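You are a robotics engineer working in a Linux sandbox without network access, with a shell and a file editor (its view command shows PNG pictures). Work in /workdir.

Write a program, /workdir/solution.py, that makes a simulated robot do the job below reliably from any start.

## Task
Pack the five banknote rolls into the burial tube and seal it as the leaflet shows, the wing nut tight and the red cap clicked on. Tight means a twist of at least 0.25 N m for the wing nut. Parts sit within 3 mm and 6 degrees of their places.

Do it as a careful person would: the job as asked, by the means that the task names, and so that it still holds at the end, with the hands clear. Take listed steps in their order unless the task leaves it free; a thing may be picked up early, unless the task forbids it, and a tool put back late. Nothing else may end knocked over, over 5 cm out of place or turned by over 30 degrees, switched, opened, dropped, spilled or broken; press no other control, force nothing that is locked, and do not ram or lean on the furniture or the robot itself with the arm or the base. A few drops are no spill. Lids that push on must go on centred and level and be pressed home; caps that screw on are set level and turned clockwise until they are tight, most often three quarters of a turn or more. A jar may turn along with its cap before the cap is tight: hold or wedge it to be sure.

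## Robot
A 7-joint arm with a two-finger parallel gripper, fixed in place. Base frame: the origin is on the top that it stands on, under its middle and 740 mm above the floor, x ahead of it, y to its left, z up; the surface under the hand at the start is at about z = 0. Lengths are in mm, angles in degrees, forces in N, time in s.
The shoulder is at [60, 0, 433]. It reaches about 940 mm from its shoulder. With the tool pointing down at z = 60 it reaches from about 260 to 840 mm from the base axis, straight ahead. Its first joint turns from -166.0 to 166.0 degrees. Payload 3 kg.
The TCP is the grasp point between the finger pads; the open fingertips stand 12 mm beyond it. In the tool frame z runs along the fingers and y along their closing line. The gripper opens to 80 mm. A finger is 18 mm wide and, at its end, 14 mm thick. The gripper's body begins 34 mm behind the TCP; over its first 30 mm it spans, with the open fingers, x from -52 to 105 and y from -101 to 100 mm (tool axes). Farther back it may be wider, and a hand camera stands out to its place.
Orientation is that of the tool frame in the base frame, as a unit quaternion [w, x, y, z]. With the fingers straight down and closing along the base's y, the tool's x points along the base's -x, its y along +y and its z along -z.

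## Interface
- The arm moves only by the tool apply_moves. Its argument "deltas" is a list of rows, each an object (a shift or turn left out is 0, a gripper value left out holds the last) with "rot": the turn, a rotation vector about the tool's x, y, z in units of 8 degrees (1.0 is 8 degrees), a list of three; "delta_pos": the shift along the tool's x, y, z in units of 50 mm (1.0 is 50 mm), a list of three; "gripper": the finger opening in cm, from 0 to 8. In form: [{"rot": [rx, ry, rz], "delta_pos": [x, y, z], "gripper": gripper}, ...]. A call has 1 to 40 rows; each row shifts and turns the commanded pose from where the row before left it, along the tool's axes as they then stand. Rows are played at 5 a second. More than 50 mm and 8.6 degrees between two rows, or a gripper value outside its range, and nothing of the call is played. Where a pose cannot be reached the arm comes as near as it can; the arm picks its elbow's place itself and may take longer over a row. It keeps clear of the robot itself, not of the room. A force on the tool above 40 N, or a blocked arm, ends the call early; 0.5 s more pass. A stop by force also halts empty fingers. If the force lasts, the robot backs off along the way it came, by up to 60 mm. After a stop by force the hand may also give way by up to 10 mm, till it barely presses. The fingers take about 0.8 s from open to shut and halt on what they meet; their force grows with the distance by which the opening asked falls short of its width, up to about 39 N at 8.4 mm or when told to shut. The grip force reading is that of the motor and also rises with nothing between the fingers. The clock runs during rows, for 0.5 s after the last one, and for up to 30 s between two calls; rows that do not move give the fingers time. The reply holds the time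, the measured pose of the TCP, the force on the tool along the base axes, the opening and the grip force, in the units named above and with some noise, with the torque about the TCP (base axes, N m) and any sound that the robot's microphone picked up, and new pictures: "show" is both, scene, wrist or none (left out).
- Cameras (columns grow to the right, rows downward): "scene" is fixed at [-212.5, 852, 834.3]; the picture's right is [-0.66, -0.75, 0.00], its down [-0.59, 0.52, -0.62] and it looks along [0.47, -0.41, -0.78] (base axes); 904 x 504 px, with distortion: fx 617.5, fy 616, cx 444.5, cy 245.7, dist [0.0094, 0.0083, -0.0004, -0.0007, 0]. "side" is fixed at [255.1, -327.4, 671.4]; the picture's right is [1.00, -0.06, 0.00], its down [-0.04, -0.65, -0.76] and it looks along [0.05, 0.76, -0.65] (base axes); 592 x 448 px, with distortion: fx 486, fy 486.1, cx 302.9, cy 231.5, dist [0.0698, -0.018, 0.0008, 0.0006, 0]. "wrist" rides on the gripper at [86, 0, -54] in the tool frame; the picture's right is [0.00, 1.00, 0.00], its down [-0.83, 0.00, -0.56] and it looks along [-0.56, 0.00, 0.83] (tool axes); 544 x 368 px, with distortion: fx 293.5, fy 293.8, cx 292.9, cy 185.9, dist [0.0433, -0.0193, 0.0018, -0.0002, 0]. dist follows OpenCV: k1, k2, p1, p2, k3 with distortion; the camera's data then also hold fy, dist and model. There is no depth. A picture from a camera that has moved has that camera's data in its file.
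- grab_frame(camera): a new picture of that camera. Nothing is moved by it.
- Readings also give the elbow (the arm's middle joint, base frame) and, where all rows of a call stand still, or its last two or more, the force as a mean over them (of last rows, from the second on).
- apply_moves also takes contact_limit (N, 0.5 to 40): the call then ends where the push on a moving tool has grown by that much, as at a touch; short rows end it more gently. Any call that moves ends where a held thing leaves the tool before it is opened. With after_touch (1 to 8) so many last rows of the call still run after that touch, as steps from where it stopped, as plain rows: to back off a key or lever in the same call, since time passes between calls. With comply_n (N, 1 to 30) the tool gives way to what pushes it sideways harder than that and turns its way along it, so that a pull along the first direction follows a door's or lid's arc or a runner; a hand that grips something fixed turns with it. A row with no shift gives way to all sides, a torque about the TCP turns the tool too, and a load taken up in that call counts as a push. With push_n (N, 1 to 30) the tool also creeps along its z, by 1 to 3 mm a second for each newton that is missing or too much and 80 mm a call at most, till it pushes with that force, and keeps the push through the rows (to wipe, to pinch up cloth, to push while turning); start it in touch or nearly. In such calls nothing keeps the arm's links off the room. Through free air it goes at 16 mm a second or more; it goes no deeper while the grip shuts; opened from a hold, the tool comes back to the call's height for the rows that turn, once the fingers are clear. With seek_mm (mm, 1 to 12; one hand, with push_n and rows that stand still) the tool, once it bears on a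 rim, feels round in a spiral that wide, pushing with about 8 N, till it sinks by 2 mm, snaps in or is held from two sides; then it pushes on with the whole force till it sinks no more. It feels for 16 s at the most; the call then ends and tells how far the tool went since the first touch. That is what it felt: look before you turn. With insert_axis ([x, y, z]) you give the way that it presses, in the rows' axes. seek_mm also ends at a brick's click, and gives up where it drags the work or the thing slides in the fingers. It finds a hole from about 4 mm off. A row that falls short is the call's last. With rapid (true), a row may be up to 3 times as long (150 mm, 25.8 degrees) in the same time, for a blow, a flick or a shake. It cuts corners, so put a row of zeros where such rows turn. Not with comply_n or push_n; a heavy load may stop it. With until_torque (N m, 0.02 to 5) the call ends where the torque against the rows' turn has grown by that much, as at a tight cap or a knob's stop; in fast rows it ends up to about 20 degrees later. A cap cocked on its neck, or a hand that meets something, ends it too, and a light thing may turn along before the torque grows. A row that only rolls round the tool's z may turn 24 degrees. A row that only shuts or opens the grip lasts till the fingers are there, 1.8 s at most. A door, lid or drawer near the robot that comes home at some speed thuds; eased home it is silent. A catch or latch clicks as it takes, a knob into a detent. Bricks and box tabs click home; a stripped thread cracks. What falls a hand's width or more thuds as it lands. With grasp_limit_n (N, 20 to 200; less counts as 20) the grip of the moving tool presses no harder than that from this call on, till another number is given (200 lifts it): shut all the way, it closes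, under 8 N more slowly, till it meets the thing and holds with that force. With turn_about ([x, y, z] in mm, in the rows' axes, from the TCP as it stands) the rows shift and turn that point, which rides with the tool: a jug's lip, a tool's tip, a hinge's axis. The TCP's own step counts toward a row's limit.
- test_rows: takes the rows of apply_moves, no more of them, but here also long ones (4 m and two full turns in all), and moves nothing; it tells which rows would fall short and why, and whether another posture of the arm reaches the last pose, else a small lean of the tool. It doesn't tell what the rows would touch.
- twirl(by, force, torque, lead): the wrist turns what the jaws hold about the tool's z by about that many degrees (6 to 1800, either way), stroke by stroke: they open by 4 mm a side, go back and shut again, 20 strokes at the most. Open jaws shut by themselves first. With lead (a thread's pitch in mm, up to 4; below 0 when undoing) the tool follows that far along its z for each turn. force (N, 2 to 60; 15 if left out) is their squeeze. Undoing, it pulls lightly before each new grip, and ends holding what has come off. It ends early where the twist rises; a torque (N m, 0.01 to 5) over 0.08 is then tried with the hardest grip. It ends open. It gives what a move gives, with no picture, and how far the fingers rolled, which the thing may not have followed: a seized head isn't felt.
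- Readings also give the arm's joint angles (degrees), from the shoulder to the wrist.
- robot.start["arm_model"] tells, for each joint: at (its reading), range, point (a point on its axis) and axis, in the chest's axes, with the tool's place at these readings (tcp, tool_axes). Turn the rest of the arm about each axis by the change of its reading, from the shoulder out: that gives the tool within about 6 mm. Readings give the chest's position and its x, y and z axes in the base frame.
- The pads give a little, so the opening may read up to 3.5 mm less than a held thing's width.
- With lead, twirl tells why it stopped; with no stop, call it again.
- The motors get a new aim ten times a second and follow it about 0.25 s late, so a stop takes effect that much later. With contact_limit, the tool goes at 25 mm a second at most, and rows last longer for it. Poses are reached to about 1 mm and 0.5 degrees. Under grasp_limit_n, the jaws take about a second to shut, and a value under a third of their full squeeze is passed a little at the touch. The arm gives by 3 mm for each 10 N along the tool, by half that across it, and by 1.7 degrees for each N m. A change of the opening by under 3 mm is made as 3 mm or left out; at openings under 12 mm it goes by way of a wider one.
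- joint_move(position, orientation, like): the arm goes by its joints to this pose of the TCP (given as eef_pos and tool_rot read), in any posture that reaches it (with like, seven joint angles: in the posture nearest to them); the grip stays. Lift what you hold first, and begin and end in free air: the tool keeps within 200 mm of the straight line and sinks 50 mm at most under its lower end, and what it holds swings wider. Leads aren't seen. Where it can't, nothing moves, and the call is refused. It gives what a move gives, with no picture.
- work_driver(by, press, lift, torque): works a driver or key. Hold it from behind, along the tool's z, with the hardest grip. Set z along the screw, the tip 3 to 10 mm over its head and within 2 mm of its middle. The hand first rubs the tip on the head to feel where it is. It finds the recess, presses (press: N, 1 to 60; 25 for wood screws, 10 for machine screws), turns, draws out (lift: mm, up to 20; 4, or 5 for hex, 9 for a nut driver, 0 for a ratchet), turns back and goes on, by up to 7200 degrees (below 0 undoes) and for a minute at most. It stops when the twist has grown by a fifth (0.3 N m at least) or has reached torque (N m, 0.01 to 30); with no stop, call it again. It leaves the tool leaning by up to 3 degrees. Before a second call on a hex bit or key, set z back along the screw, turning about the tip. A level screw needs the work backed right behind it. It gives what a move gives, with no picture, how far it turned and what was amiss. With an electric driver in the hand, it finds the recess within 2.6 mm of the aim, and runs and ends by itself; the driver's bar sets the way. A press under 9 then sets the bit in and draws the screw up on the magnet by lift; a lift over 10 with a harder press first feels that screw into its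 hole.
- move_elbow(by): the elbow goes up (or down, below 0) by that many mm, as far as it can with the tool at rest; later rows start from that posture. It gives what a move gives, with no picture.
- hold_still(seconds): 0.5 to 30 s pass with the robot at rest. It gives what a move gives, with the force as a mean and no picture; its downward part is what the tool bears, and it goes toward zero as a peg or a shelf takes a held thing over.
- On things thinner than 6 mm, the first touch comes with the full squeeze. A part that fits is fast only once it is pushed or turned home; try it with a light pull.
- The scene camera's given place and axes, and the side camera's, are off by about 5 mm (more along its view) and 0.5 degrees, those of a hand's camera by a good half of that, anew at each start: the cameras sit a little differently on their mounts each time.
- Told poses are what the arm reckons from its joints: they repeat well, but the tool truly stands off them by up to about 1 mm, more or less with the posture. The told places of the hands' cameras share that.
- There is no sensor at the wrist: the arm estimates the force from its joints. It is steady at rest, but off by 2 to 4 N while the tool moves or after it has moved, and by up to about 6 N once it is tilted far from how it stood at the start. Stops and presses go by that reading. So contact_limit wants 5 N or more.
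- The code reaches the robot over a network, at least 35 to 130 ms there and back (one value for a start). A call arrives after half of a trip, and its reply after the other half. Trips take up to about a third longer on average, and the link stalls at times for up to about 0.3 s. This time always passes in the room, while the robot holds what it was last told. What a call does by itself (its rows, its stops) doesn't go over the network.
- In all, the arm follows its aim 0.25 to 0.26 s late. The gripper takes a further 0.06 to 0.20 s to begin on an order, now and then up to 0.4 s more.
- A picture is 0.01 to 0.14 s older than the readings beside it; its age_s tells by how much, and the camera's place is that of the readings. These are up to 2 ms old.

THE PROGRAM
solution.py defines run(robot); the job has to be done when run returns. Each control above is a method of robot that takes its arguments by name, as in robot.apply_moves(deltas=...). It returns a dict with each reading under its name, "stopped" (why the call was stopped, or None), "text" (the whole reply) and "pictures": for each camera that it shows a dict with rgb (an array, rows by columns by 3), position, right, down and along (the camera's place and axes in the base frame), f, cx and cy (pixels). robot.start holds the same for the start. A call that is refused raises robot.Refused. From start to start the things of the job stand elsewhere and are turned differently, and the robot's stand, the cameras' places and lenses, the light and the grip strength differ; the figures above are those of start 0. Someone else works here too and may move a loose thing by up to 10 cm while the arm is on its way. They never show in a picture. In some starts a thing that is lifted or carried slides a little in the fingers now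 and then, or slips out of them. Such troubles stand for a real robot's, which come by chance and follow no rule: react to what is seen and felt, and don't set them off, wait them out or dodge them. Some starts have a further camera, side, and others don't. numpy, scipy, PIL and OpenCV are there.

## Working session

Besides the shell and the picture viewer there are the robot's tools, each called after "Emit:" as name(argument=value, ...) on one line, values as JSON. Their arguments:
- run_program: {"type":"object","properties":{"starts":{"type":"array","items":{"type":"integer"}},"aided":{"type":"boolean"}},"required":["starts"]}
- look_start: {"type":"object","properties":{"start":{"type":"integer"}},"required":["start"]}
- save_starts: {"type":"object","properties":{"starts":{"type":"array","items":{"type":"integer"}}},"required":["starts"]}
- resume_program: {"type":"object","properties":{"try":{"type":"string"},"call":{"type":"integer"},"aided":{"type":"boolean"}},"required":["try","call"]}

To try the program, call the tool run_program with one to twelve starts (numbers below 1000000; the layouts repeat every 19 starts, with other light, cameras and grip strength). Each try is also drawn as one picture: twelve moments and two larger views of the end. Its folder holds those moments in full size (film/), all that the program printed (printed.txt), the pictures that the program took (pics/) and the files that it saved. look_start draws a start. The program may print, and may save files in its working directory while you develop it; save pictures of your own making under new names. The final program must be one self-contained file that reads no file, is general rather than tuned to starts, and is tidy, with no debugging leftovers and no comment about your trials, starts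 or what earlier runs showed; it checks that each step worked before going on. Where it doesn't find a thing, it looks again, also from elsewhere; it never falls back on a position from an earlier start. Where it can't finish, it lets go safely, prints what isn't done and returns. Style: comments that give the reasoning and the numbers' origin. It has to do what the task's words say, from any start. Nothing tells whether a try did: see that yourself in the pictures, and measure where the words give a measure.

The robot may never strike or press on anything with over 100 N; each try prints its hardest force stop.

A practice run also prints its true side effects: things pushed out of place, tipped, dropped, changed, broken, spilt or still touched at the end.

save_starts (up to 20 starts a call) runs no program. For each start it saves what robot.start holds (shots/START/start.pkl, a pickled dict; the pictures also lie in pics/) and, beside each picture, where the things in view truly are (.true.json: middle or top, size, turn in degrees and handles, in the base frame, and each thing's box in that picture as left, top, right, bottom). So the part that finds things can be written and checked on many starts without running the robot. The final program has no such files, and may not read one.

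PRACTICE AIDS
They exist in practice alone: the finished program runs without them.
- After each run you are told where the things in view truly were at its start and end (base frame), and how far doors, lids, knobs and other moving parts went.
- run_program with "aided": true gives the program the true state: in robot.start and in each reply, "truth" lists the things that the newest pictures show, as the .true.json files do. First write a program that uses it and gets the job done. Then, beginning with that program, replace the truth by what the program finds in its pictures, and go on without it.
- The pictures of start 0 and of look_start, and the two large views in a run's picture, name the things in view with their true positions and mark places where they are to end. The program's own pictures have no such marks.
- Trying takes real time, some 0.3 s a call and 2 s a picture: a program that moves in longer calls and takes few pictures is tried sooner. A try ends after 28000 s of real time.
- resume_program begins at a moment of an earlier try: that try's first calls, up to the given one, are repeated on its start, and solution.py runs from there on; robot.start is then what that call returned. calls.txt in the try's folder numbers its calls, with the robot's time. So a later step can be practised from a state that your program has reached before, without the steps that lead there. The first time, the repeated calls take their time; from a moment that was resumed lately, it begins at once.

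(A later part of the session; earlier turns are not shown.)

```bash
cd /workdir && cat src/c_arm.py src/d_eye.py
```

```text
# ---------------------------------------------------------------------------------------------
# The robot's body. Lengths and ranges are those of robot.start["arm_model"] with all joints at 0;
# the joints turn about z and y by turns.

SHOULDER = np.array([60.0, 0.0, 433.0])
LINKS = np.array([[0, 0, 0], [0, 0, 0], [0, 0, 316], [82.5, 0, 0], [-82.5, 0, 384], [0, 0, 0],
                  [-88, 0, 207]], float)
RANGES = np.array([[-164, 164], [-99, 99], [-164, 164], [6, 174], [-164, 164], [-33, 179],
                   [-209, 119]], float)

# The stand: plate, column and camera mast. Then the arm's own foot.
STAND = Thing(Shape([box((-210, 153), (-130, 215), (66, 101)), Tube(95, 0, 70),
                     Tube(38, 100, 1500, at=(-160, 170))], 40), np.eye(4))
TRUNK = Thing(Shape([Tube(76, 100, 250, at=(60, 0)), box((-100, 60), (-95, 95), (100, 235)),
                     Tube(66, 250, 400, at=(60, 0))]), np.eye(4))

# Balls that cover the links: (joint, x, y, z, radius) in the frame behind that joint.
BALLS = np.array([
    (0, 0, -68, 0, 60), (0, 0, 0, 0, 62), (0, 0, 68, 0, 60), (0, 0, -35, -65, 60),
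    (1, 0, 35, 65, 60), (1, 0, 0, 135, 60), (2, 0, 0, -110, 60), (2, 25, 20, -55, 60),
    (3, 0, 58, 0, 56), (3, 0, 0, 0, 58), (3, 0, -58, 0, 56), (3, -50, -25, 50, 60),
    (4, 0, 0, -275, 60), (4, 0, 10, -220, 60), (4, 0, 48, -175, 48), (4, 0, 75, -130, 42),
    (4, 0, 85, -90, 42), (4, 0, 85, -48, 46), (4, 0, 80, 0, 53), (4, 0, 35, 0, 55),
    (5, 0, -8, 0, 53), (5, -45, 0, 0, 52), (5, -88, 0, -40, 49), (5, -88, 0, -5, 49),
    (5, -88, 0, 35, 48), (6, 0, 0, -135, 49), (6, 16, -62, -124, 29), (6, -16, -62, -124, 29),
    (6, 0, 62, -113, 16), (6, 0, 90, -113, 16),
    (6, 0, -72, -68, 42), (6, 0, 0, -68, 42), (6, 0, 72, -68, 42), (6, 92, 0, -66, 24),
    (6, -38, 0, -62, 26), (6, 0, 45, -10, 24), (6, 0, -45, -10, 24)], float)
UPPER_ARM, FOREARM, WRIST, HAND = slice(0, 8), slice(8, 17), slice(17, 30), slice(30, None)


def lattice(block, pitch):
    """Points all over a block of eight corners that are listed as by box()."""
    c = block.corners.reshape(2, 2, 2, 3)
    counts = [int(np.ceil(norm(np.diff(c, axis=k), axis=-1).max() / pitch)) + 1 for k in range(3)]
    weights = [np.c_[np.linspace(1, 0, n), np.linspace(0, 1, n)] for n in counts]
    outer = np.ones(counts, bool)
    outer[1:-1, 1:-1, 1:-1] = False
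    return np.einsum("ia,jb,kc,abcd->ijkd", *weights, c)[outer]


def fingers(opening):
    """Tip, slanting shank and root of both fingers, in the tool frame."""
    pieces = [((-9, 9), [(0, 12), (0, -3.5), (14, 12), (14, -3.5)]),
              ((-10, 10), [(6, -3.5), (15, -24), (15.5, -3.5), (31, -24)]),
              ((-10.5, 10.5), [(12, -24), (12, -34), (31, -24), (31, -34)])]
    return [Block([(x, side * (opening / 2 + out), z) for x in xs for out, z in outline])
            for side in (1, -1) for xs, outline in pieces]


# The palm, the box on its back, the camera and its stalk.
HAND_BODY = np.concatenate([lattice(block, 7.5) for block in (
    Block([(s * x, y, z) for s in (-1, 1) for y in (-101, 101) for x, z in ((19, -34), (27, -104))]),
    box((-52, -24), (-16, 16), (-82, -42)),
    prism([(73, -64), (99, -47), (86, -86), (112, -68)], (-14, 14)),
    prism([(24, -102), (24, -87), (84, -81), (78, -68)], (-6, 6)))])


@lru_cache(maxsize=None)
def finger_points(opening):
    return np.concatenate([lattice(block, 5.0) for block in fingers(opening)])


def hand_points(opening):
    return np.concatenate([HAND_BODY, finger_points(round(opening * 2) / 2)])


def frames(q):
    """The poses behind the seven joints, the last being the tool's; q may hold many postures."""
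    q = np.asarray(q, float)
    out = np.zeros(q.shape + (4, 4))
    place, R = SHOULDER, np.eye(3)
    for i in range(7):
        place, R = place + R @ LINKS[i], R @ spin(1 if i % 2 else 2, q[..., i])
        out[..., i, :3, :3], out[..., i, :3, 3], out[..., i, 3, 3] = R, place, 1
    return out


def headroom(q):
    """Degrees left to each joint. The elbow's lower end is the straight arm, at 27 degrees."""
    low = np.maximum(RANGES[:, 0], [-999, -999, -999, 27, -999, -999, -999])
    return np.minimum(q - low, RANGES[:, 1] - q)


def postures(T):
    """All postures that reach a tool pose, found in closed form for each angle of the last joint:
    that fixes the wrist's middle, whose distance gives the elbow, and so on inward."""
    q7 = np.arange(*RANGES[6], 1.5)
    F6 = T[:3, :3] @ spin(2, -q7)
    wrist = T[:3, 3] - F6 @ LINKS[6] - SHOULDER
    upper, lower = LINKS[2] + LINKS[3], LINKS[4]
    cosine = ((wrist ** 2).sum(1) - upper @ upper - lower @ lower) / (2 * norm(upper) * norm(lower))
    found = []
    with np.errstate(invalid="ignore"):
        q4 = np.degrees(np.arccos(cosine) + np.arccos(unit(upper) @ unit(lower)))
        in4, in6 = spin(1, -q4) @ upper + lower, np.einsum("nji,nj->ni", F6, wrist)
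        roll = np.degrees(np.arcsin(-in6[:, 1] / in4[:, 0]))
        for q5 in (roll, wrap(180 - roll)):
            q6 = np.arctan2(in4[:, 0] * np.cos(np.radians(q5)), in4[:, 2]) - np.arctan2(in6[:, 0], in6[:, 2])
            q6 = wrap(np.degrees(q6) - RANGES[5].mean()) + RANGES[5].mean()
            F3 = F6 @ spin(1, -q6) @ spin(2, -q5) @ spin(1, -q4)
            for s in (1, -1):
                shoulder = np.degrees([np.arctan2(s * F3[:, 1, 2], s * F3[:, 0, 2]), s * np.arccos(F3[:, 2, 2]),
                                       np.arctan2(s * F3[:, 2, 1], -s * F3[:, 2, 0])])
                found.append(np.c_[shoulder.T, q4, q5, q6, q7])
        found = np.concatenate(found)
        return found[(headroom(found) > 3).all(1)]


def follow(q, path):
    """The postures that rows along a path lead to: the arm takes the least joint motion."""
    trail = [q]
    scale = np.array([0.003] * 3 + [1.0] * 3)      # brings mm and radians to a like size
    for T in path:
        for _ in range(2):
            F = frames(q)
            axes = np.where((np.arange(7) % 2)[:, None], F[..., :3, 1], F[..., :3, 2])
            tool = F[:, 6]
            J = np.concatenate([np.cross(axes, tool[:, None, :3, 3] - F[..., :3, 3]), axes], -1) * scale
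            error = np.c_[T[:3, 3] - tool[:, :3, 3], np.cross(tool[:, :3, :3], T[:3, :3], axis=-2).sum(-1) / 2]
            weights = np.linalg.solve(np.swapaxes(J, 1, 2) @ J + 1e-5 * np.eye(6), (error * scale)[..., None])
            q = q + np.degrees(J @ weights)[..., 0]
        trail.append(q)
    return np.stack(trail, 1)


def arm_gap(q, things):
    """The least gap of the arm's links to the things and to the robot itself."""
    F = frames(q)[..., BALLS[:, 0].astype(int), :, :]
    P, r = np.einsum("...ij,...j->...i", F[..., :3, :3], BALLS[:, 1:4]) + F[..., :3, 3], BALLS[:, 4]
    links, outer = slice(4, HAND.start), slice(WRIST.start, None)
    least = np.minimum(gap(P[..., links, :], things, r[links]), gap(P[..., outer, :], [TRUNK], r[outer]))
    for a, b in ((UPPER_ARM, outer), (FOREARM, HAND)):
        apart = norm(P[..., a, None, :] - P[..., None, b, :], axis=-1) - r[a, None] - r[b]
        least = np.minimum(least, apart.min((-1, -2)))
    return least


def strain(q):
    """How awkward a posture is: joints near their ends, the elbow or wrist swung out."""
    return (0.25 * (np.clip(16 - headroom(q), 0, None) ** 2).sum(-1)
            + 0.25 * np.abs(q[..., 2]) + 0.15 * np.abs(q[..., 4]) + np.clip(np.abs(q[..., 4]) - 110, 0, None))


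def journey(a, b):
    """The effort of a joint move, in degrees; the last joint alone does little harm."""
    return norm((b - a) * [1, 1, 1, 1, 0.8, 0.8, 0.5], axis=-1)


ARM_MARGIN = 10.0       # the balls are generous, so the true gap is wider


def best_posture(path, things, near):
    """The cost and the postures along a path of tool poses, or None where the arm can't make it.
    The path begins at its tightest pose; rows retrace it the same way in both directions."""
    q = postures(path[0])
    if not len(q):
        return None
    q = q[np.argsort(strain(q) + 0.2 * journey(near, q))]
    _, first = np.unique((q / 14).round(), axis=0, return_index=True)
    steps = [T for A, B in zip(path, path[1:]) for T in between(A, B, 20, 10)]
    trails = follow(q[np.sort(first)[:40]], steps)
    arrives = norm(frames(trails[:, -1])[:, 6, :3, 3] - path[-1][:3, 3], axis=1) < 1
    trails = trails[arrives & (headroom(trails).min((1, 2)) > 3)]
    if not len(trails):
        return None
    clear = arm_gap(trails, things).min(1)
    cost = strain(trails).max(1) + 0.2 * journey(near, trails[:, -1]) + 2 * np.clip(25 - clear, 0, None)
    cost[clear < ARM_MARGIN] = np.inf
    best = cost.argmin()
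    return (cost[best], trails[best]) if np.isfinite(cost[best]) else None


def route(start, goal, things, points):
    """Postures to pass so that joint moves from start to goal keep the arm and the points (the
    hand and its load, in the tool frame) clear: straight, or by way of postures out of a cloud
    that lies above the straight way. Branches grow through the cloud from both ends till they meet."""
    def room(q):
        tool = put(frames(q)[..., 6, :, :], points)
        return np.minimum(gap(tool, things + [TRUNK]), arm_gap(q, things) + 12)

    margin = min(22.0, room(np.array([start, goal])).min() - 2)

    def free(a, b):
        way = np.linspace(a, b, int(np.abs(b - a).max() / 2.5) + 2)
        return all(room(part).min() >= margin for part in (way[::6], way))

    if free(start, goal):
        return [goal]
    cloud = np.concatenate([follow(q[None], between(T, raised(T, 280), 20, 10))[0, 2::3]
                            for q in np.linspace(start, goal, 5) for T in [frames(q)[6]]])
    random, trees = np.random.default_rng(0), ([[start]], [[goal]])

    def length(way):        # each stop costs time too
        return journey(np.array(way[:-1]), np.array(way[1:])).sum() + 25 * len(way)

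    for spread in (0, 12, 25, 40, 60, 60):
        stops = np.repeat(cloud, 3, axis=0) + random.normal(0, spread, (3 * len(cloud), 7)) if spread else cloud
        for tree, q in itertools.product(trees, stops[(headroom(stops).min(1) > 4) & (room(stops) > margin)]):
            nearest = min(tree, key=lambda branch: journey(branch[-1], q))
            tree += itertools.islice((branch + [q] for branch in (tree[0], nearest) if free(branch[-1], q)), 1)
        pairs = sorted(itertools.product(*trees), key=lambda pair: journey(pair[0][-1], pair[1][-1]))[:150]
        for out, back in sorted(pairs, key=lambda pair: length(pair[0] + pair[1][::-1])):
            if free(out[-1], back[-1]):
                return out[1:] + back[::-1][np.array_equal(out[-1], back[-1]):]
    raise Trouble("no clear way for the arm")


def straight_legs(a, b):
    """A joint move in legs that joint_move takes as they are: it allows 200 mm of bulge and
    50 mm of sag."""
    P = frames(np.linspace(a, b, 15))[:, 6, :3, 3]
    bulge = norm(P - np.linspace(P[0], P[-1], 15), axis=1).max()
    if bulge < 150 and P[:, 2].min() > min(P[0, 2], P[-1, 2]) - 30:
        return [b]
    return straight_legs(a, (a + b) / 2) + straight_legs((a + b) / 2, b)


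class Arm:
    """The robot's controls in the base frame. Rows count from the commanded pose, kept in aim."""

    def __init__(self, robot):
        self.robot, self.clicked = robot, False
        self.note(robot.start)
        self.aim = self.tool

    def note(self, reply):
        w, x, y, z = reply["tool_rot"]
        self.reply, self.width = reply, reply["width"]
        self.tool = pose(Rotation.from_quat([x, y, z, w]).as_matrix(), reply["eef_pos"])
        self.q, self.force = np.array(reply["joint angles"]), np.array(reply["force"])
        self.clicked |= bool(re.search("heard: .*(snap|click)", reply.get("text", "")))
        return reply

    def astray(self):
        """Poses are reached to 1 mm and 0.5 degrees; more means a load or a lost aim."""
        return norm(self.tool[:3, 3] - self.aim[:3, 3]) > 1.6 or norm(twist(self.tool, self.aim)) > 0.9

    def move(self, *targets, speed=200.0, sweep=8.0, opening=None, rest=0, loaded=False, **options):
        """Straight lines through the targets at speed mm/s; a target may be a pair (pose, speed).
        Returns why the call was stopped, or None. Unless loaded, a lost aim is taken anew."""
        if not loaded and self.astray():
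            self.aim = self.tool
        path = [self.aim]
        for target in targets:
            T, pace = target if isinstance(target, tuple) else (target, speed)
            path += between(path[-1], T, pace / 5, sweep)
        rows = [{"rot": (twist(A, B) / 8).round(6).tolist(), "delta_pos": (put(inv(A), B[:3, 3]) / 50).round(6).tolist()}
                for A, B in zip(path, path[1:])] + [{} for _ in range(rest)]
        if opening is not None:
            rows[0]["gripper"] = float(np.clip(opening, 0, 80)) / 10
        show = options.pop("show", None)
        for first in range(0, len(rows), 40):
            extra = {"show": show} if show and first + 40 >= len(rows) else {}
            reply = self.note(self.robot.apply_moves(deltas=rows[first:first + 40], **options, **extra))
            if reply["stopped"]:
                self.aim = self.tool
                return reply["stopped"]
        self.aim = path[-1]
        return None

    def glide(self, *targets, **options):
        """A move through free air, which has to arrive."""
        stopped = self.move(*targets, **options)
        if stopped or norm(self.tool[:3, 3] - self.aim[:3, 3]) > 5:
            raise Trouble(f"the hand did not arrive ({stopped})")

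    def grip(self, opening, **options):
        self.move(opening=opening, rest=1, loaded=True, **options)

    def travel(self, goal, things, points):
        """Go to a posture by the joints, round the things."""
        for stop in route(self.q, goal, things, points):
            for q in straight_legs(self.q, stop):
                self.leg(q)

    def leg(self, q, halvings=3):
        """One joint move. A refused one is made in halves, and a refused short one by rows."""
        T = frames(q)[6]
        x, y, z, w = Rotation.from_matrix(T[:3, :3]).as_quat().tolist()
        try:
            self.note(self.robot.joint_move(position=T[:3, 3].tolist(), orientation=[w, x, y, z], like=q.tolist()))
        except self.robot.Refused:
            if not halvings:
                return self.glide(T)
            self.leg((self.q + q) / 2, halvings - 1)
            return self.leg(q, halvings - 1)
        self.aim = self.tool if self.reply["stopped"] else T
        if self.reply["stopped"]:
            raise Trouble(f"the arm was stopped on its way ({self.reply['stopped']})")


# ---------------------------------------------------------------------------------------------
# Pictures

def sample(image, uv, method=cv2.INTER_LINEAR):
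    """An image's values at any array of pixel places."""
    flat = uv.reshape(-1, 2).astype(np.float32)
    rows = np.resize(flat, (len(flat) // 1024 + 1, 1024, 2))       # remap wants a 2-D map
    out = cv2.remap(image, rows, None, method, borderMode=cv2.BORDER_REPLICATE)
    return out.reshape((-1,) + image.shape[2:])[:len(flat)].reshape(uv.shape[:-1] + image.shape[2:])


def blur(image, sigma):
    return cv2.GaussianBlur(image, (0, 0), sigma)


class View:
    """A picture with its camera. T is the camera's pose: the told one, corrected by mount."""

    def __init__(self, picture, mount=np.eye(4)):
        u, _, v = np.linalg.svd(np.array([picture[k] for k in ("right", "down", "along")], float).T)
        self.told = pose(u @ v, picture["position"])
        self.T = self.told @ mount
        self.focal = np.array([picture["f"], picture.get("fy", picture["f"])])
        self.centre = np.array([picture["cx"], picture["cy"]])
        self.dist = np.array(picture.get("dist", np.zeros(5)), float)
        self.rgb = np.asarray(picture["rgb"], np.float32)
        self.size = np.array(self.rgb.shape[1::-1])
        self.clear = np.pad(np.ones(self.size[::-1] - 6, np.uint8), 3)

    @property
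    def eye(self):
        return self.T[:3, 3]

    def pixels(self, P):
        """Pixel places of points; those behind the camera land outside the picture."""
        C = (P - self.eye) @ self.T[:3, :3]
        depth = np.maximum(C[..., 2], 1e-3)
        x, y = C[..., 0] / depth, C[..., 1] / depth
        k1, k2, p1, p2, k3 = self.dist
        r = np.minimum(x * x + y * y, 1.6)      # beyond the corners the lens formula folds back
        g = 1 + r * (k1 + r * (k2 + r * k3)) + 2 * np.clip(p1 * y + p2 * x, -0.1, 0.1)
        return np.stack([x * g + p2 * r, y * g + p1 * r], -1) * self.focal + self.centre

    def sees(self, uv, mask=None):
        u, v = np.moveaxis(np.clip(uv + 0.5, 0, self.size - 1).astype(int), -1, 0)
        return (self.clear if mask is None else mask)[v, u] > 0

    def ground(self, uv, z):
        """Where the rays of pixels meet the level z; far away if they don't."""
        if not len(uv):
            return np.zeros((0, 3))
        flat = cv2.undistortPoints(((uv - self.centre) / self.focal).reshape(-1, 1, 2), np.eye(3), self.dist)[:, 0]
        rays = np.c_[flat, np.ones(len(flat))] @ self.T[:3, :3].T
        return self.eye + rays * ((z - self.eye[2]) / np.minimum(rays[:, 2:], -1e-3))

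    def without(self, bodies, margin):
        """The mask of clear pixels, less the outlines of these sets of points and a margin."""
        mask = self.clear.copy()
        for points in bodies:
            points = points[(points - self.eye) @ self.T[:3, 2] > 5]
            if len(points):
                hull = cv2.convexHull(self.pixels(points).clip(-3000, 3000).round().astype(np.int32))
                cv2.fillConvexPoly(mask, hull, 0)
                cv2.polylines(mask, [hull], True, 0, 2 * margin)
        return mask

    @cached_property
    def smooth(self):
        """The picture with its grain eased, scaled so that steps count alike in light and shade."""
        return blur(self.rgb, 0.7) / np.sqrt(blur(self.rgb.mean(2), 12) + 10)[..., None]

    @cached_property
    def slopes(self):
        """Each pixel's edge as a complex number: its strength, in units of the grain, and twice the
        angle of its normal, so that light-on-dark and dark-on-light are the same."""
        g = cv2.Sobel(self.smooth, -1, 1, 0) + 1j * cv2.Sobel(self.smooth, -1, 0, 1)
        doubled = (g * g).sum(2)
        strength = np.sqrt(np.abs(doubled)) + 1e-6
        return doubled / strength / max(np.median(strength), 0.5)

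    @cached_property
    def grain(self):
        return max(np.median(norm(self.smooth[:, 1:] - self.smooth[:, :-1], axis=2)), 0.1)

    def field(self, sigma):
        """The edges levelled to 0..1 against their neighbourhood and spread by sigma pixels."""
        strength = np.abs(self.slopes).astype(np.float32)
        level = self.slopes / (np.maximum(cv2.dilate(strength, np.ones((3, 3))), strength) + 3)
        return blur(np.dstack([level.real, level.imag]).astype(np.float32), sigma) * max(1, 0.9 * sigma)

    @cached_property
    def fields(self):
        return {"fine": self.field(0.4), "coarse": self.field(1.6)}

    @cached_property
    def edgels(self):
        """The pixels on the crests of edges, and the edges' directions there."""
        strength = np.abs(self.slopes).astype(np.float32)
        v, u = np.nonzero((strength > 4) & (self.clear > 0))
        uv, half = np.c_[u, v].astype(float), np.angle(self.slopes[v, u]) / 2
        normal = np.c_[np.cos(half), np.sin(half)]
        crest = strength[v, u] >= np.maximum(sample(strength, uv + normal), sample(strength, uv - normal))
        return uv[crest], normal[crest] @ [[0, 1], [-1, 0]]

    @cached_property
    def tints(self):
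        """Masks of the kit's colours, from log(red / green) and log(blue / green) after the
        picture's own greys are set to 0. The bounds lie halfway from grey to each colour."""
        log = np.log(blur(self.rgb, 0.9) + 4)
        a, b = log[..., 0] - log[..., 1], log[..., 2] - log[..., 1]
        grey = np.hypot(a + 0.05, b + 0.15) < 0.17      # the room's light is a little yellow
        if grey.mean() > 0.03:
            a, b = a - np.median(a[grey]), b - np.median(b[grey])
        lit = self.rgb.max(2) > 25
        red = (a > 0.5) & (b > -0.35 * a)
        masks = {"green": (blur(a, 1.2) < -0.13) & (b < 0), "blue": (a < -0.1) & (b > 0.18),
                 "orange": (a > 0.16) & (b < 0.03) & ~red, "red": red}
        return {name: (mask & lit).astype(np.float32) for name, mask in masks.items()}

    def likeness(self, P, T, grade):
        """How well the picture's edges run along a model's (about 0 by chance, up to 1): as a plain
        mean, and as the geometric mean of the best and the worst direction, in which one straight
        line alone counts for nothing. P and T may hold many poses of the model."""
        uv = self.pixels(P)
        dx, dy = np.moveaxis(unit(self.pixels(P + T * 0.2) - uv), -1, 0)
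        edge = sample(self.fields[grade], uv)
        agreement = self.sees(uv) * (edge[..., 0] * (dy * dy - dx * dx) - 2 * edge[..., 1] * dx * dy)

        def determinant(w, floor):
            return ((w * dx * dx).sum(-1) + floor) * ((w * dy * dy).sum(-1) + floor) - (w * dx * dy).sum(-1) ** 2

        mean = agreement.mean(-1)
        return mean, (mean > 0) * np.sqrt(np.maximum(determinant(agreement, 0), 0) / determinant(1, 0.5))

    def outline(self, thing, others):
        """The thing's edge points and tangents that this picture can show, and their share of all."""
        P, T = thing.shape.outline(put(inv(thing.T), self.eye))
        P, T = put(thing.T, P), T @ thing.T[:3, :3].T
        keep = self.sees(self.pixels(P))
        keep[keep] = ~hidden(P[keep], self.eye, others)
        return P[keep], T[keep], keep.mean()

    def sightings(self, thing, others, reach):
        """For the thing's edge points: the point, how many pixels its image moves across the edge
        for each mm along the base axes, and how far off (up to reach) the picture's edge is."""
        P, T, _ = self.outline(thing, others)
        uv, side = self.pixels(P), unit(np.cross(P - self.eye, T))
        along = unit(self.pixels(P + T * 0.1) - uv)
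        across = along @ [[0, 1], [-1, 0]]
        gain = side * ((self.pixels(P + side * 0.1) - uv) * across).sum(1, keepdims=True) / 0.1
        s = np.arange(-reach - 1, reach + 1.01, 0.5)
        line = uv[:, None] + across[:, None] * s[:, None]
        profile = sum(sample(self.smooth, line + k * along[:, None], cv2.INTER_CUBIC) for k in (-1.3, 0, 1.3)) / 3
        step = norm(profile[:, 2:] - profile[:, :-2], axis=2)
        before, here, after, s = step[:, :-2], step[:, 1:-1], step[:, 2:], s[2:-2]
        merit = here * (here >= before) * (here >= after) * np.exp(-0.85 * (s / reach) ** 2)
        best = np.arange(len(P)), merit.argmax(1)
        before, here, after = before[best], here[best], after[best]
        offset = s[best[1]] + 0.25 * (before - after) / np.minimum(before - 2 * here + after, -1e-6)
        found = (merit[best] > 0) & (here > 1.6 * self.grain)
        return P[found], gain[found], offset[found]


def motion(x, centre):
    """A small shift and turn (six numbers) about a centre."""
    return shift(x[:3]) @ about(centre, turn(x[3:]))


def levers(P, gain, centre):
    """Pixels of offset for each of the six numbers of a motion about the centre."""
    return np.c_[gain, np.radians(np.cross(P - centre, gain))]


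def robust_step(J, offsets, reach, so_far):
    """The step that best explains the offsets, in units of each unknown's expected size. Stray
    edges are weighted down; errors of neighbouring points are alike, so each counts as 0.7 px."""
    step = np.zeros(J.shape[1])
    for _ in range(4):
        weights = 2 / (1 + ((offsets - J @ step) / (reach / 4)) ** 2)
        step = np.linalg.solve(J.T @ (J * weights[:, None]) + np.eye(len(step)), J.T @ (weights * offsets) - so_far)
    return step


def correction(things, views, others, slack, reaches=(5, 3.5, 2.5, 2, 1.5), axes=np.eye(3)):
    """The motion that brings things, moved as one, onto their edges in the views. slack is how
    far the first of them may be off: three shifts and three turns, along the given axes."""
    basis, total, moved = np.kron(np.eye(2), axes) * slack, np.zeros(6), np.eye(4)
    for reach in reaches:
        now = [thing.moved(moved) for thing in things]
        P, gain, offsets = joined(view.sightings(thing, others + [t for t in now if t is not thing], reach)
                                  for view in views for thing in now)
        step = robust_step(levers(P, gain, now[0].middle) @ basis, offsets, reach, total)
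        total += step
        moved = motion(basis @ step, now[0].middle) @ moved
    return moved


def fit(thing, *arguments, **options):
    return thing.moved(correction([thing], *arguments, **options))


def evidence(thing, views, others):
    """The likeness of the thing's visible edges, and how many whole sights that rests on."""
    total = sights = 0.0
    for view in views:
        P, T, share = view.outline(thing, others)
        if len(P):
            total, sights = total + share * view.likeness(P, T, "fine")[1], sights + share
    return total / (sights + 0.1), sights
```

```bash
cd /workdir && cat src/e_find.py
```

```text
# ---------------------------------------------------------------------------------------------
# Finding things in pictures

def level_grid(xs, ys, z=0.0):
    return np.stack(np.broadcast_arrays(xs[None], ys[:, None], z), -1).astype(float)


def rough_board(views):
    """The board's pose to about a centimetre: the rectangle of its size that holds most of the
    green seen on the table, and has least green round it."""
    steps = np.arange(-1100, 1101, 8.0)
    grid = level_grid(steps, steps, BOARD_TOP)
    green = np.max([sample(v.tints["green"], uv) * v.sees(uv) for v in views for uv in [v.pixels(grid)]], axis=0)
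    green[norm(grid, axis=2) > 1050] = 0
    window, found = level_grid(*[np.arange(-400, 401, 8.0)] * 2), []
    for yaw in range(-90, 90, 3):
        outside = (np.abs((window @ spin(2, yaw))[..., :2]) - BOARD_HALF + 6).max(2)
        kernel = np.clip(-outside / 8, -1, 1) * (outside < 40)
        kernel += 0.3 * np.clip(-outside / 150, 0, 1)       # of equals, take the centred one
        fitness = cv2.filter2D(green, -1, kernel, borderType=cv2.BORDER_CONSTANT)
        found.append((fitness.max(), yaw, grid.reshape(-1, 3)[fitness.argmax()] * [1, 1, 0]))
    fitness, yaw, place = max(found, key=lambda f: f[0])
    if fitness < 250:       # under a tenth of the board
        return None
    outward = spin(2, yaw)[:, 0] @ (place - SHOULDER) > 0
    return pose(spin(2, yaw if outward else yaw + 180), place)


def best_motion(thing, motions, views, others, grade="coarse"):
    """Of many small motions, the one that lays the thing's outline best on the views' edges (and
    its body on its colour). Returns the merit and the moved thing."""
    merit = np.zeros(len(motions))
    for view in views:
        P, T, share = view.outline(thing, others)
        if len(P):
            every = max(1, len(P) // 70)
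            P, T = put(motions, P[::every]), T[::every] @ np.swapaxes(motions[:, :3, :3], 1, 2)
            merit += share * np.average(view.likeness(P, T, grade), 0, (1, 2))
            if thing.shape.tint:
                uv = view.pixels(0.8 * P + 0.2 * put(motions, thing.middle[None]))
                merit += share * sample(view.tints[thing.shape.tint], uv).mean(1)
    return merit.max(), thing.moved(motions[merit.argmax()])


def slides(T, xs, ys, yaws=(0,)):
    """Motions in the plane of pose T."""
    return T @ np.array([pose(spin(2, a), (x, y, 0)) for a in yaws for x in xs for y in ys]) @ inv(T)


def shakes(centre, slack, axes=np.eye(3)):
    """Motions about a centre that fill a cloud of the given size; the first is none at all."""
    x = np.random.default_rng(1).normal(size=(400, 6)) * slack * np.linspace(0, 1, 400)[:, None] ** 0.3
    x, motions = x @ np.kron(np.eye(2), axes).T, np.tile(np.eye(4), (len(x), 1, 1))
    motions[:, :3, :3], motions[:, :3, 3] = Rotation.from_rotvec(x[:, 3:], degrees=True).as_matrix(), x[:, :3]
    return about(centre, motions)


def calibrate(views, board, others):
    """The true mount of the hand camera and the pose of the board, fitted together to the board's
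    fixed edges in views from different sides. Returns both and the edges' median miss in pixels."""
    # What is told is off by about 3 mm and 0.3 degrees for the camera, and the arm adds its own
    # error of under a millimetre to each view. The board lies flat on the table.
    slack = np.r_[[3, 3, 3, 0.4, 0.4, 0.4], [20, 20, 0.5, 0.05, 0.05, 3], [0.3, 0.3, 0.3, 0.03, 0.03, 0.03] * len(views)]
    total = np.zeros(len(slack))
    for reach in (7, 5, 4, 3, 2.5, 2, 1.5, 1.5):
        x = (total * slack).reshape(-1, 6)
        mount, place = motion(x[0], 0 * Z), motion(x[1], board[:3, 3]) @ board
        marks = [Thing(BOARD, place), Thing(FITTINGS, place), Thing(FOOT, place @ shift(FOOT_PLACE))]
        rows = []
        for k, view in enumerate(views):
            view.T = view.told @ mount @ motion(x[2 + k], 0 * Z)
            P, gain, offsets = joined(view.sightings(m, others + [o for o in marks if o is not m], reach) for m in marks)
            J = np.zeros((len(P), len(slack) // 6, 6))
            J[:, 0] = J[:, 2 + k] = -levers(P, gain, view.eye) @ np.kron(np.eye(2), view.T[:3, :3])
            J[:, 1] = levers(P, gain, place[:3, 3])
            rows.append((J.reshape(len(P), -1) * slack, offsets))
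        J, offsets = joined(rows)
        total += robust_step(J, offsets, reach, total)
    for view in views:
        view.T = view.told @ mount
    return mount, place, np.median(np.abs(offsets))


def tipped(tilt, toward=90):
    """The turn that tips z by so many degrees toward a heading."""
    return spin(2, toward) @ spin(1, tilt) @ spin(2, -toward)


def turned(attitudes, step, period=360):
    return [spin(2, yaw) @ R for R in attitudes for yaw in range(0, period, step)]


# The ways each part can rest on a flat top: standing or on its side, and the nut also on its wing
# tips and the rim of its hub.
UPRIGHT, LYING = [np.eye(3)], {"roll": 90, "cap": 90, "nut": 126}
ATTITUDES = {"carrier": turned(UPRIGHT, 8, 72), "roll": UPRIGHT + turned([tipped(90)], 10, 180),
             "cap": UPRIGHT + turned([tipped(90)], 15),
             "nut": turned(UPRIGHT, 10, 180) + turned([tipped(LYING["nut"])], 10)
             + turned([tipped(90) @ spin(2, roll) for roll in (-14, 0, 14)], 10)}

# Circles (height, radius) on the tops of the grey parts.
CIRCLES = {"ring": [(6, 58), (6, 52)], "pipe": [(110, 55), (110, 52)], "lid": [(16, 58), (31.5, 20.5)],
           "carrier": [(4, 50.5), (48, 8)], "washer": [(9, 15), (9, 4.4)]}


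class Region:
    """The part of the table that a search covers, in cells of 2 mm: a rectangle round pose T."""
    CELL = 2.0

    def __init__(self, T, half_x, half_y):
        self.T, self.half = T, np.array([half_x, half_y])
        self.grid = put(T, level_grid(*(np.arange(-h, h, self.CELL) for h in self.half)))

    def count(self, P, weights, spread):
        """The weights summed near each cell."""
        cells = ((put(inv(self.T), P)[:, :2] + self.half) / self.CELL).round().astype(int)
        inside = ((cells >= 0) & (cells < self.grid.shape[1::-1])).all(1)
        sums = np.zeros(self.grid.shape[:2])
        np.add.at(sums, (cells[inside, 1], cells[inside, 0]), weights[inside])
        return blur(sums, spread / self.CELL)

    def peaks(self, merit, count):
        top = (merit == cv2.dilate(merit, np.ones((9, 9)))) & (merit > max(0.15 * merit.max(), 1e-6))
        return self.grid[top][np.argsort(-merit[top])[:count]]


def clues(shape, views, masks, region, levels):
    """Places worth a closer search: patches of the part's colour, middles of its circles, or for
    the nut, spots where edges of many directions meet. masks leave out what is known already."""
    if shape.tint:
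        places = []
        for height, spread in ((12, 14), (55, 8)) if shape.name == "roll" else ((8, shape.radius / 2),):
            colour = sights = 0.5
            for view, mask in zip(views, masks):
                uv = view.pixels(region.grid + Z * (height + np.mean(levels)))
                seen = view.sees(uv, mask)
                colour, sights = colour + seen * sample(view.tints[shape.tint], uv), sights + seen
            merit = blur((colour - 0.5) / sights, spread / region.CELL)
            places += list(region.peaks(merit * (merit > 0.1), 5))
        return places
    merits = []
    for level in levels:
        merit = 0
        for (view, mask), (height, radius) in itertools.product(zip(views, masks), CIRCLES.get(shape.name, [(10, 0)])):
            uv, along = (a[view.sees(view.edgels[0], mask)] for a in view.edgels)
            P = view.ground(uv, level + height)
            step = view.ground(uv + along, level + height) - P
            length, out = np.minimum(norm(step, axis=1), 3), np.cross(Z, unit(step))
            if radius:
                merit += sum(region.count(P + side * radius * out, length / radius ** 0.5, 2.5) for side in (1, -1))
            else:
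                doubled = (out[:, 0] + 1j * out[:, 1]) ** 2
                merit += region.count(P, length, 7) - np.hypot(*(region.count(P, length * part, 7)
                                                                 for part in (doubled.real, doubled.imag)))
        merits.append(merit)
    return list(region.peaks(np.max(merits, axis=0), 6))


def colouring(thing, views, others):
    """The share of the thing's body that shows its colour."""
    inside = thing.middle + 0.7 * (thing.skin - thing.middle)
    shown = [sample(view.tints[thing.shape.tint], uv)[view.sees(uv) & ~hidden(inside, view.eye, others, 1.5)]
             for view in views for uv in [view.pixels(inside)]]
    return sum(s.sum() for s in shown) / (sum(len(s) for s in shown) + 1)


def merit_of(thing, views, others):
    """How surely the views show the thing there: its edges, and its colour if it has one."""
    return evidence(thing, views, others)[0] * (colouring(thing, views, others) ** 2 if thing.shape.tint else 1)


def poses_near(shape, place, restings, views, others):
    """The best fits, with their merits, of a shape that rests at about this place in one of the
    given ways (attitude, level)."""
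    steps = {"roll": np.arange(-12, 13, 3), "nut": np.arange(-15, 16, 2.5)}.get(shape.name, np.arange(-6, 7, 2))
    motions, matches, fits = slides(np.eye(4), steps, steps), [], []
    views = [view for view in views if view.sees(view.pixels(place + Z * restings[0][1]))] or views
    for R, level in restings:
        T = pose(R, (place - R @ shape.middle) * [1, 1, 0] + Z * (level - (shape.skin @ R[2]).min()))
        matches.append(best_motion(Thing(shape, T), motions, views, others))
    for _, thing in sorted(matches, key=lambda m: -m[0])[:6 if shape.name == "nut" else 3]:
        if shape.name in SMALL:     # edges of small parts lie close together and would mislead the fit
            for size in (1.5, 1, 0.5):
                thing = best_motion(thing, shakes(thing.middle, size * np.array([1, 1, 1, 4, 4, 4])), views, others, "fine")[1]
            fits.append(fit(thing, views, others, [3, 3, 3, 8, 8, 8], (1.5, 1.5)))
        else:
            fits.append(fit(thing, views, others, [6, 6, 3, 4, 4, 15], (5, 3.5, 2.5, 1.5)))
    return [(merit_of(thing, views, others), thing) for thing in fits]


def flipped(thing):
    return Thing(thing.shape, thing.T @ about(thing.shape.middle, turn(X * 180)))


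def underside_mark(thing, view, others):
    """How clearly a picture shows the mark of the underside where the thing's pose puts it: the
    cap's hole, which is under half as bright as its side, or the big dark figure that standing
    rolls have 11 to 21 mm above their foot."""
    eye = put(inv(thing.T), view.eye)
    toward = unit(eye * [1, 1, 0])
    if thing.name == "cap":
        facing, P = -unit(eye)[2], put(thing.T, np.outer([0, 1.5, 3, 7.4], toward) + np.outer([0, 0, 0, 10], Z))
        if facing < 0.25 or not view.sees(view.pixels(P)).all() or hidden(P, view.eye, others).any():
            return 0.0
        red = sample(view.rgb[..., 0], view.pixels(P))
        return facing * (0.45 - red[:3].min() / (red[3] + 1))
    P = put(thing.T, (spin(2, np.arange(-66, 67, 4)) @ toward * 12)[:, None] + np.outer(np.arange(5, 61), Z))
    uv = view.pixels(P)
    seen = (view.sees(uv) & ~hidden(P.reshape(-1, 3), view.eye, others).reshape(P.shape[:2])).all(1)
    shade = np.log(sample(view.rgb[..., 1], uv) + 4)[seen]
    return np.clip(np.median(shade, axis=1, keepdims=True) - shade[:, 7:16] - 0.1, 0, 0.3).sum() / 100


def right_way_up(thing, views, others):
    """A cap or lying roll with its underside where the pictures show it, and how clear that is."""
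    marks = [sum(underside_mark(t, view, others) for view in views) for t in (thing, flipped(thing))]
    return thing if marks[0] >= marks[1] else flipped(thing), abs(marks[0] - marks[1])


def pose_in_hand(thing, view, tool, pad):
    """How a held thing sits in the fingers, and the merit of that. It mostly sits as it was taken,
    but it can sink between the pads and swivel about them: that has to fit clearly better."""
    axes, slack = tool[:3, :3], np.array([1.5, 0.5, 1.5, 0.7, 1.5, 0.7])
    sunk = np.array([shift(-Z * depth) @ about(pad, turn(axes[:, 1] * angle))
                     for depth in range(-2, 16) for angle in range(-15, 16, 3)])
    starts = [thing] + [best_motion(thing, motions, [view], [], grade)[1] for motions, grade in (
        (sunk, "coarse"), (sunk, "fine"), (shakes(pad, 3 * slack, axes), "coarse"))]
    if thing.name in SMALL:
        slid = np.array([shift(axes @ [x, 0, z]) for x in range(-7, 8) for z in range(-7, 8)])
        swivelled = [best_motion(thing.moved(about(pad, turn(axes[:, 1] * angle))), slid, [view], [])
                     for angle in range(-45, 46, 5)]
        starts += [start for _, start in sorted(swivelled, key=lambda s: -s[0])[:4]]
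    fits = [fit(thing, [view], [], slack / 2, (3, 2, 1.5), axes)]
    for start in starts:
        fits.append(fit(start, [view], [], 2 * slack, (5, 3, 2, 1.5), axes))
        for size in (1, 0.4):
            start = best_motion(start, shakes(pad, size * slack, axes), [view], [], "fine")[1]
        fits.append(fit(start, [view], [], slack, (2, 1.5), axes))
    merits = [evidence(t, [view], [])[0] * max(0.8, 1 - 0.03 * norm(t.skin - thing.skin, axis=1).mean()) for t in fits]
    return fits[np.argmax(merits)], max(merits)
```

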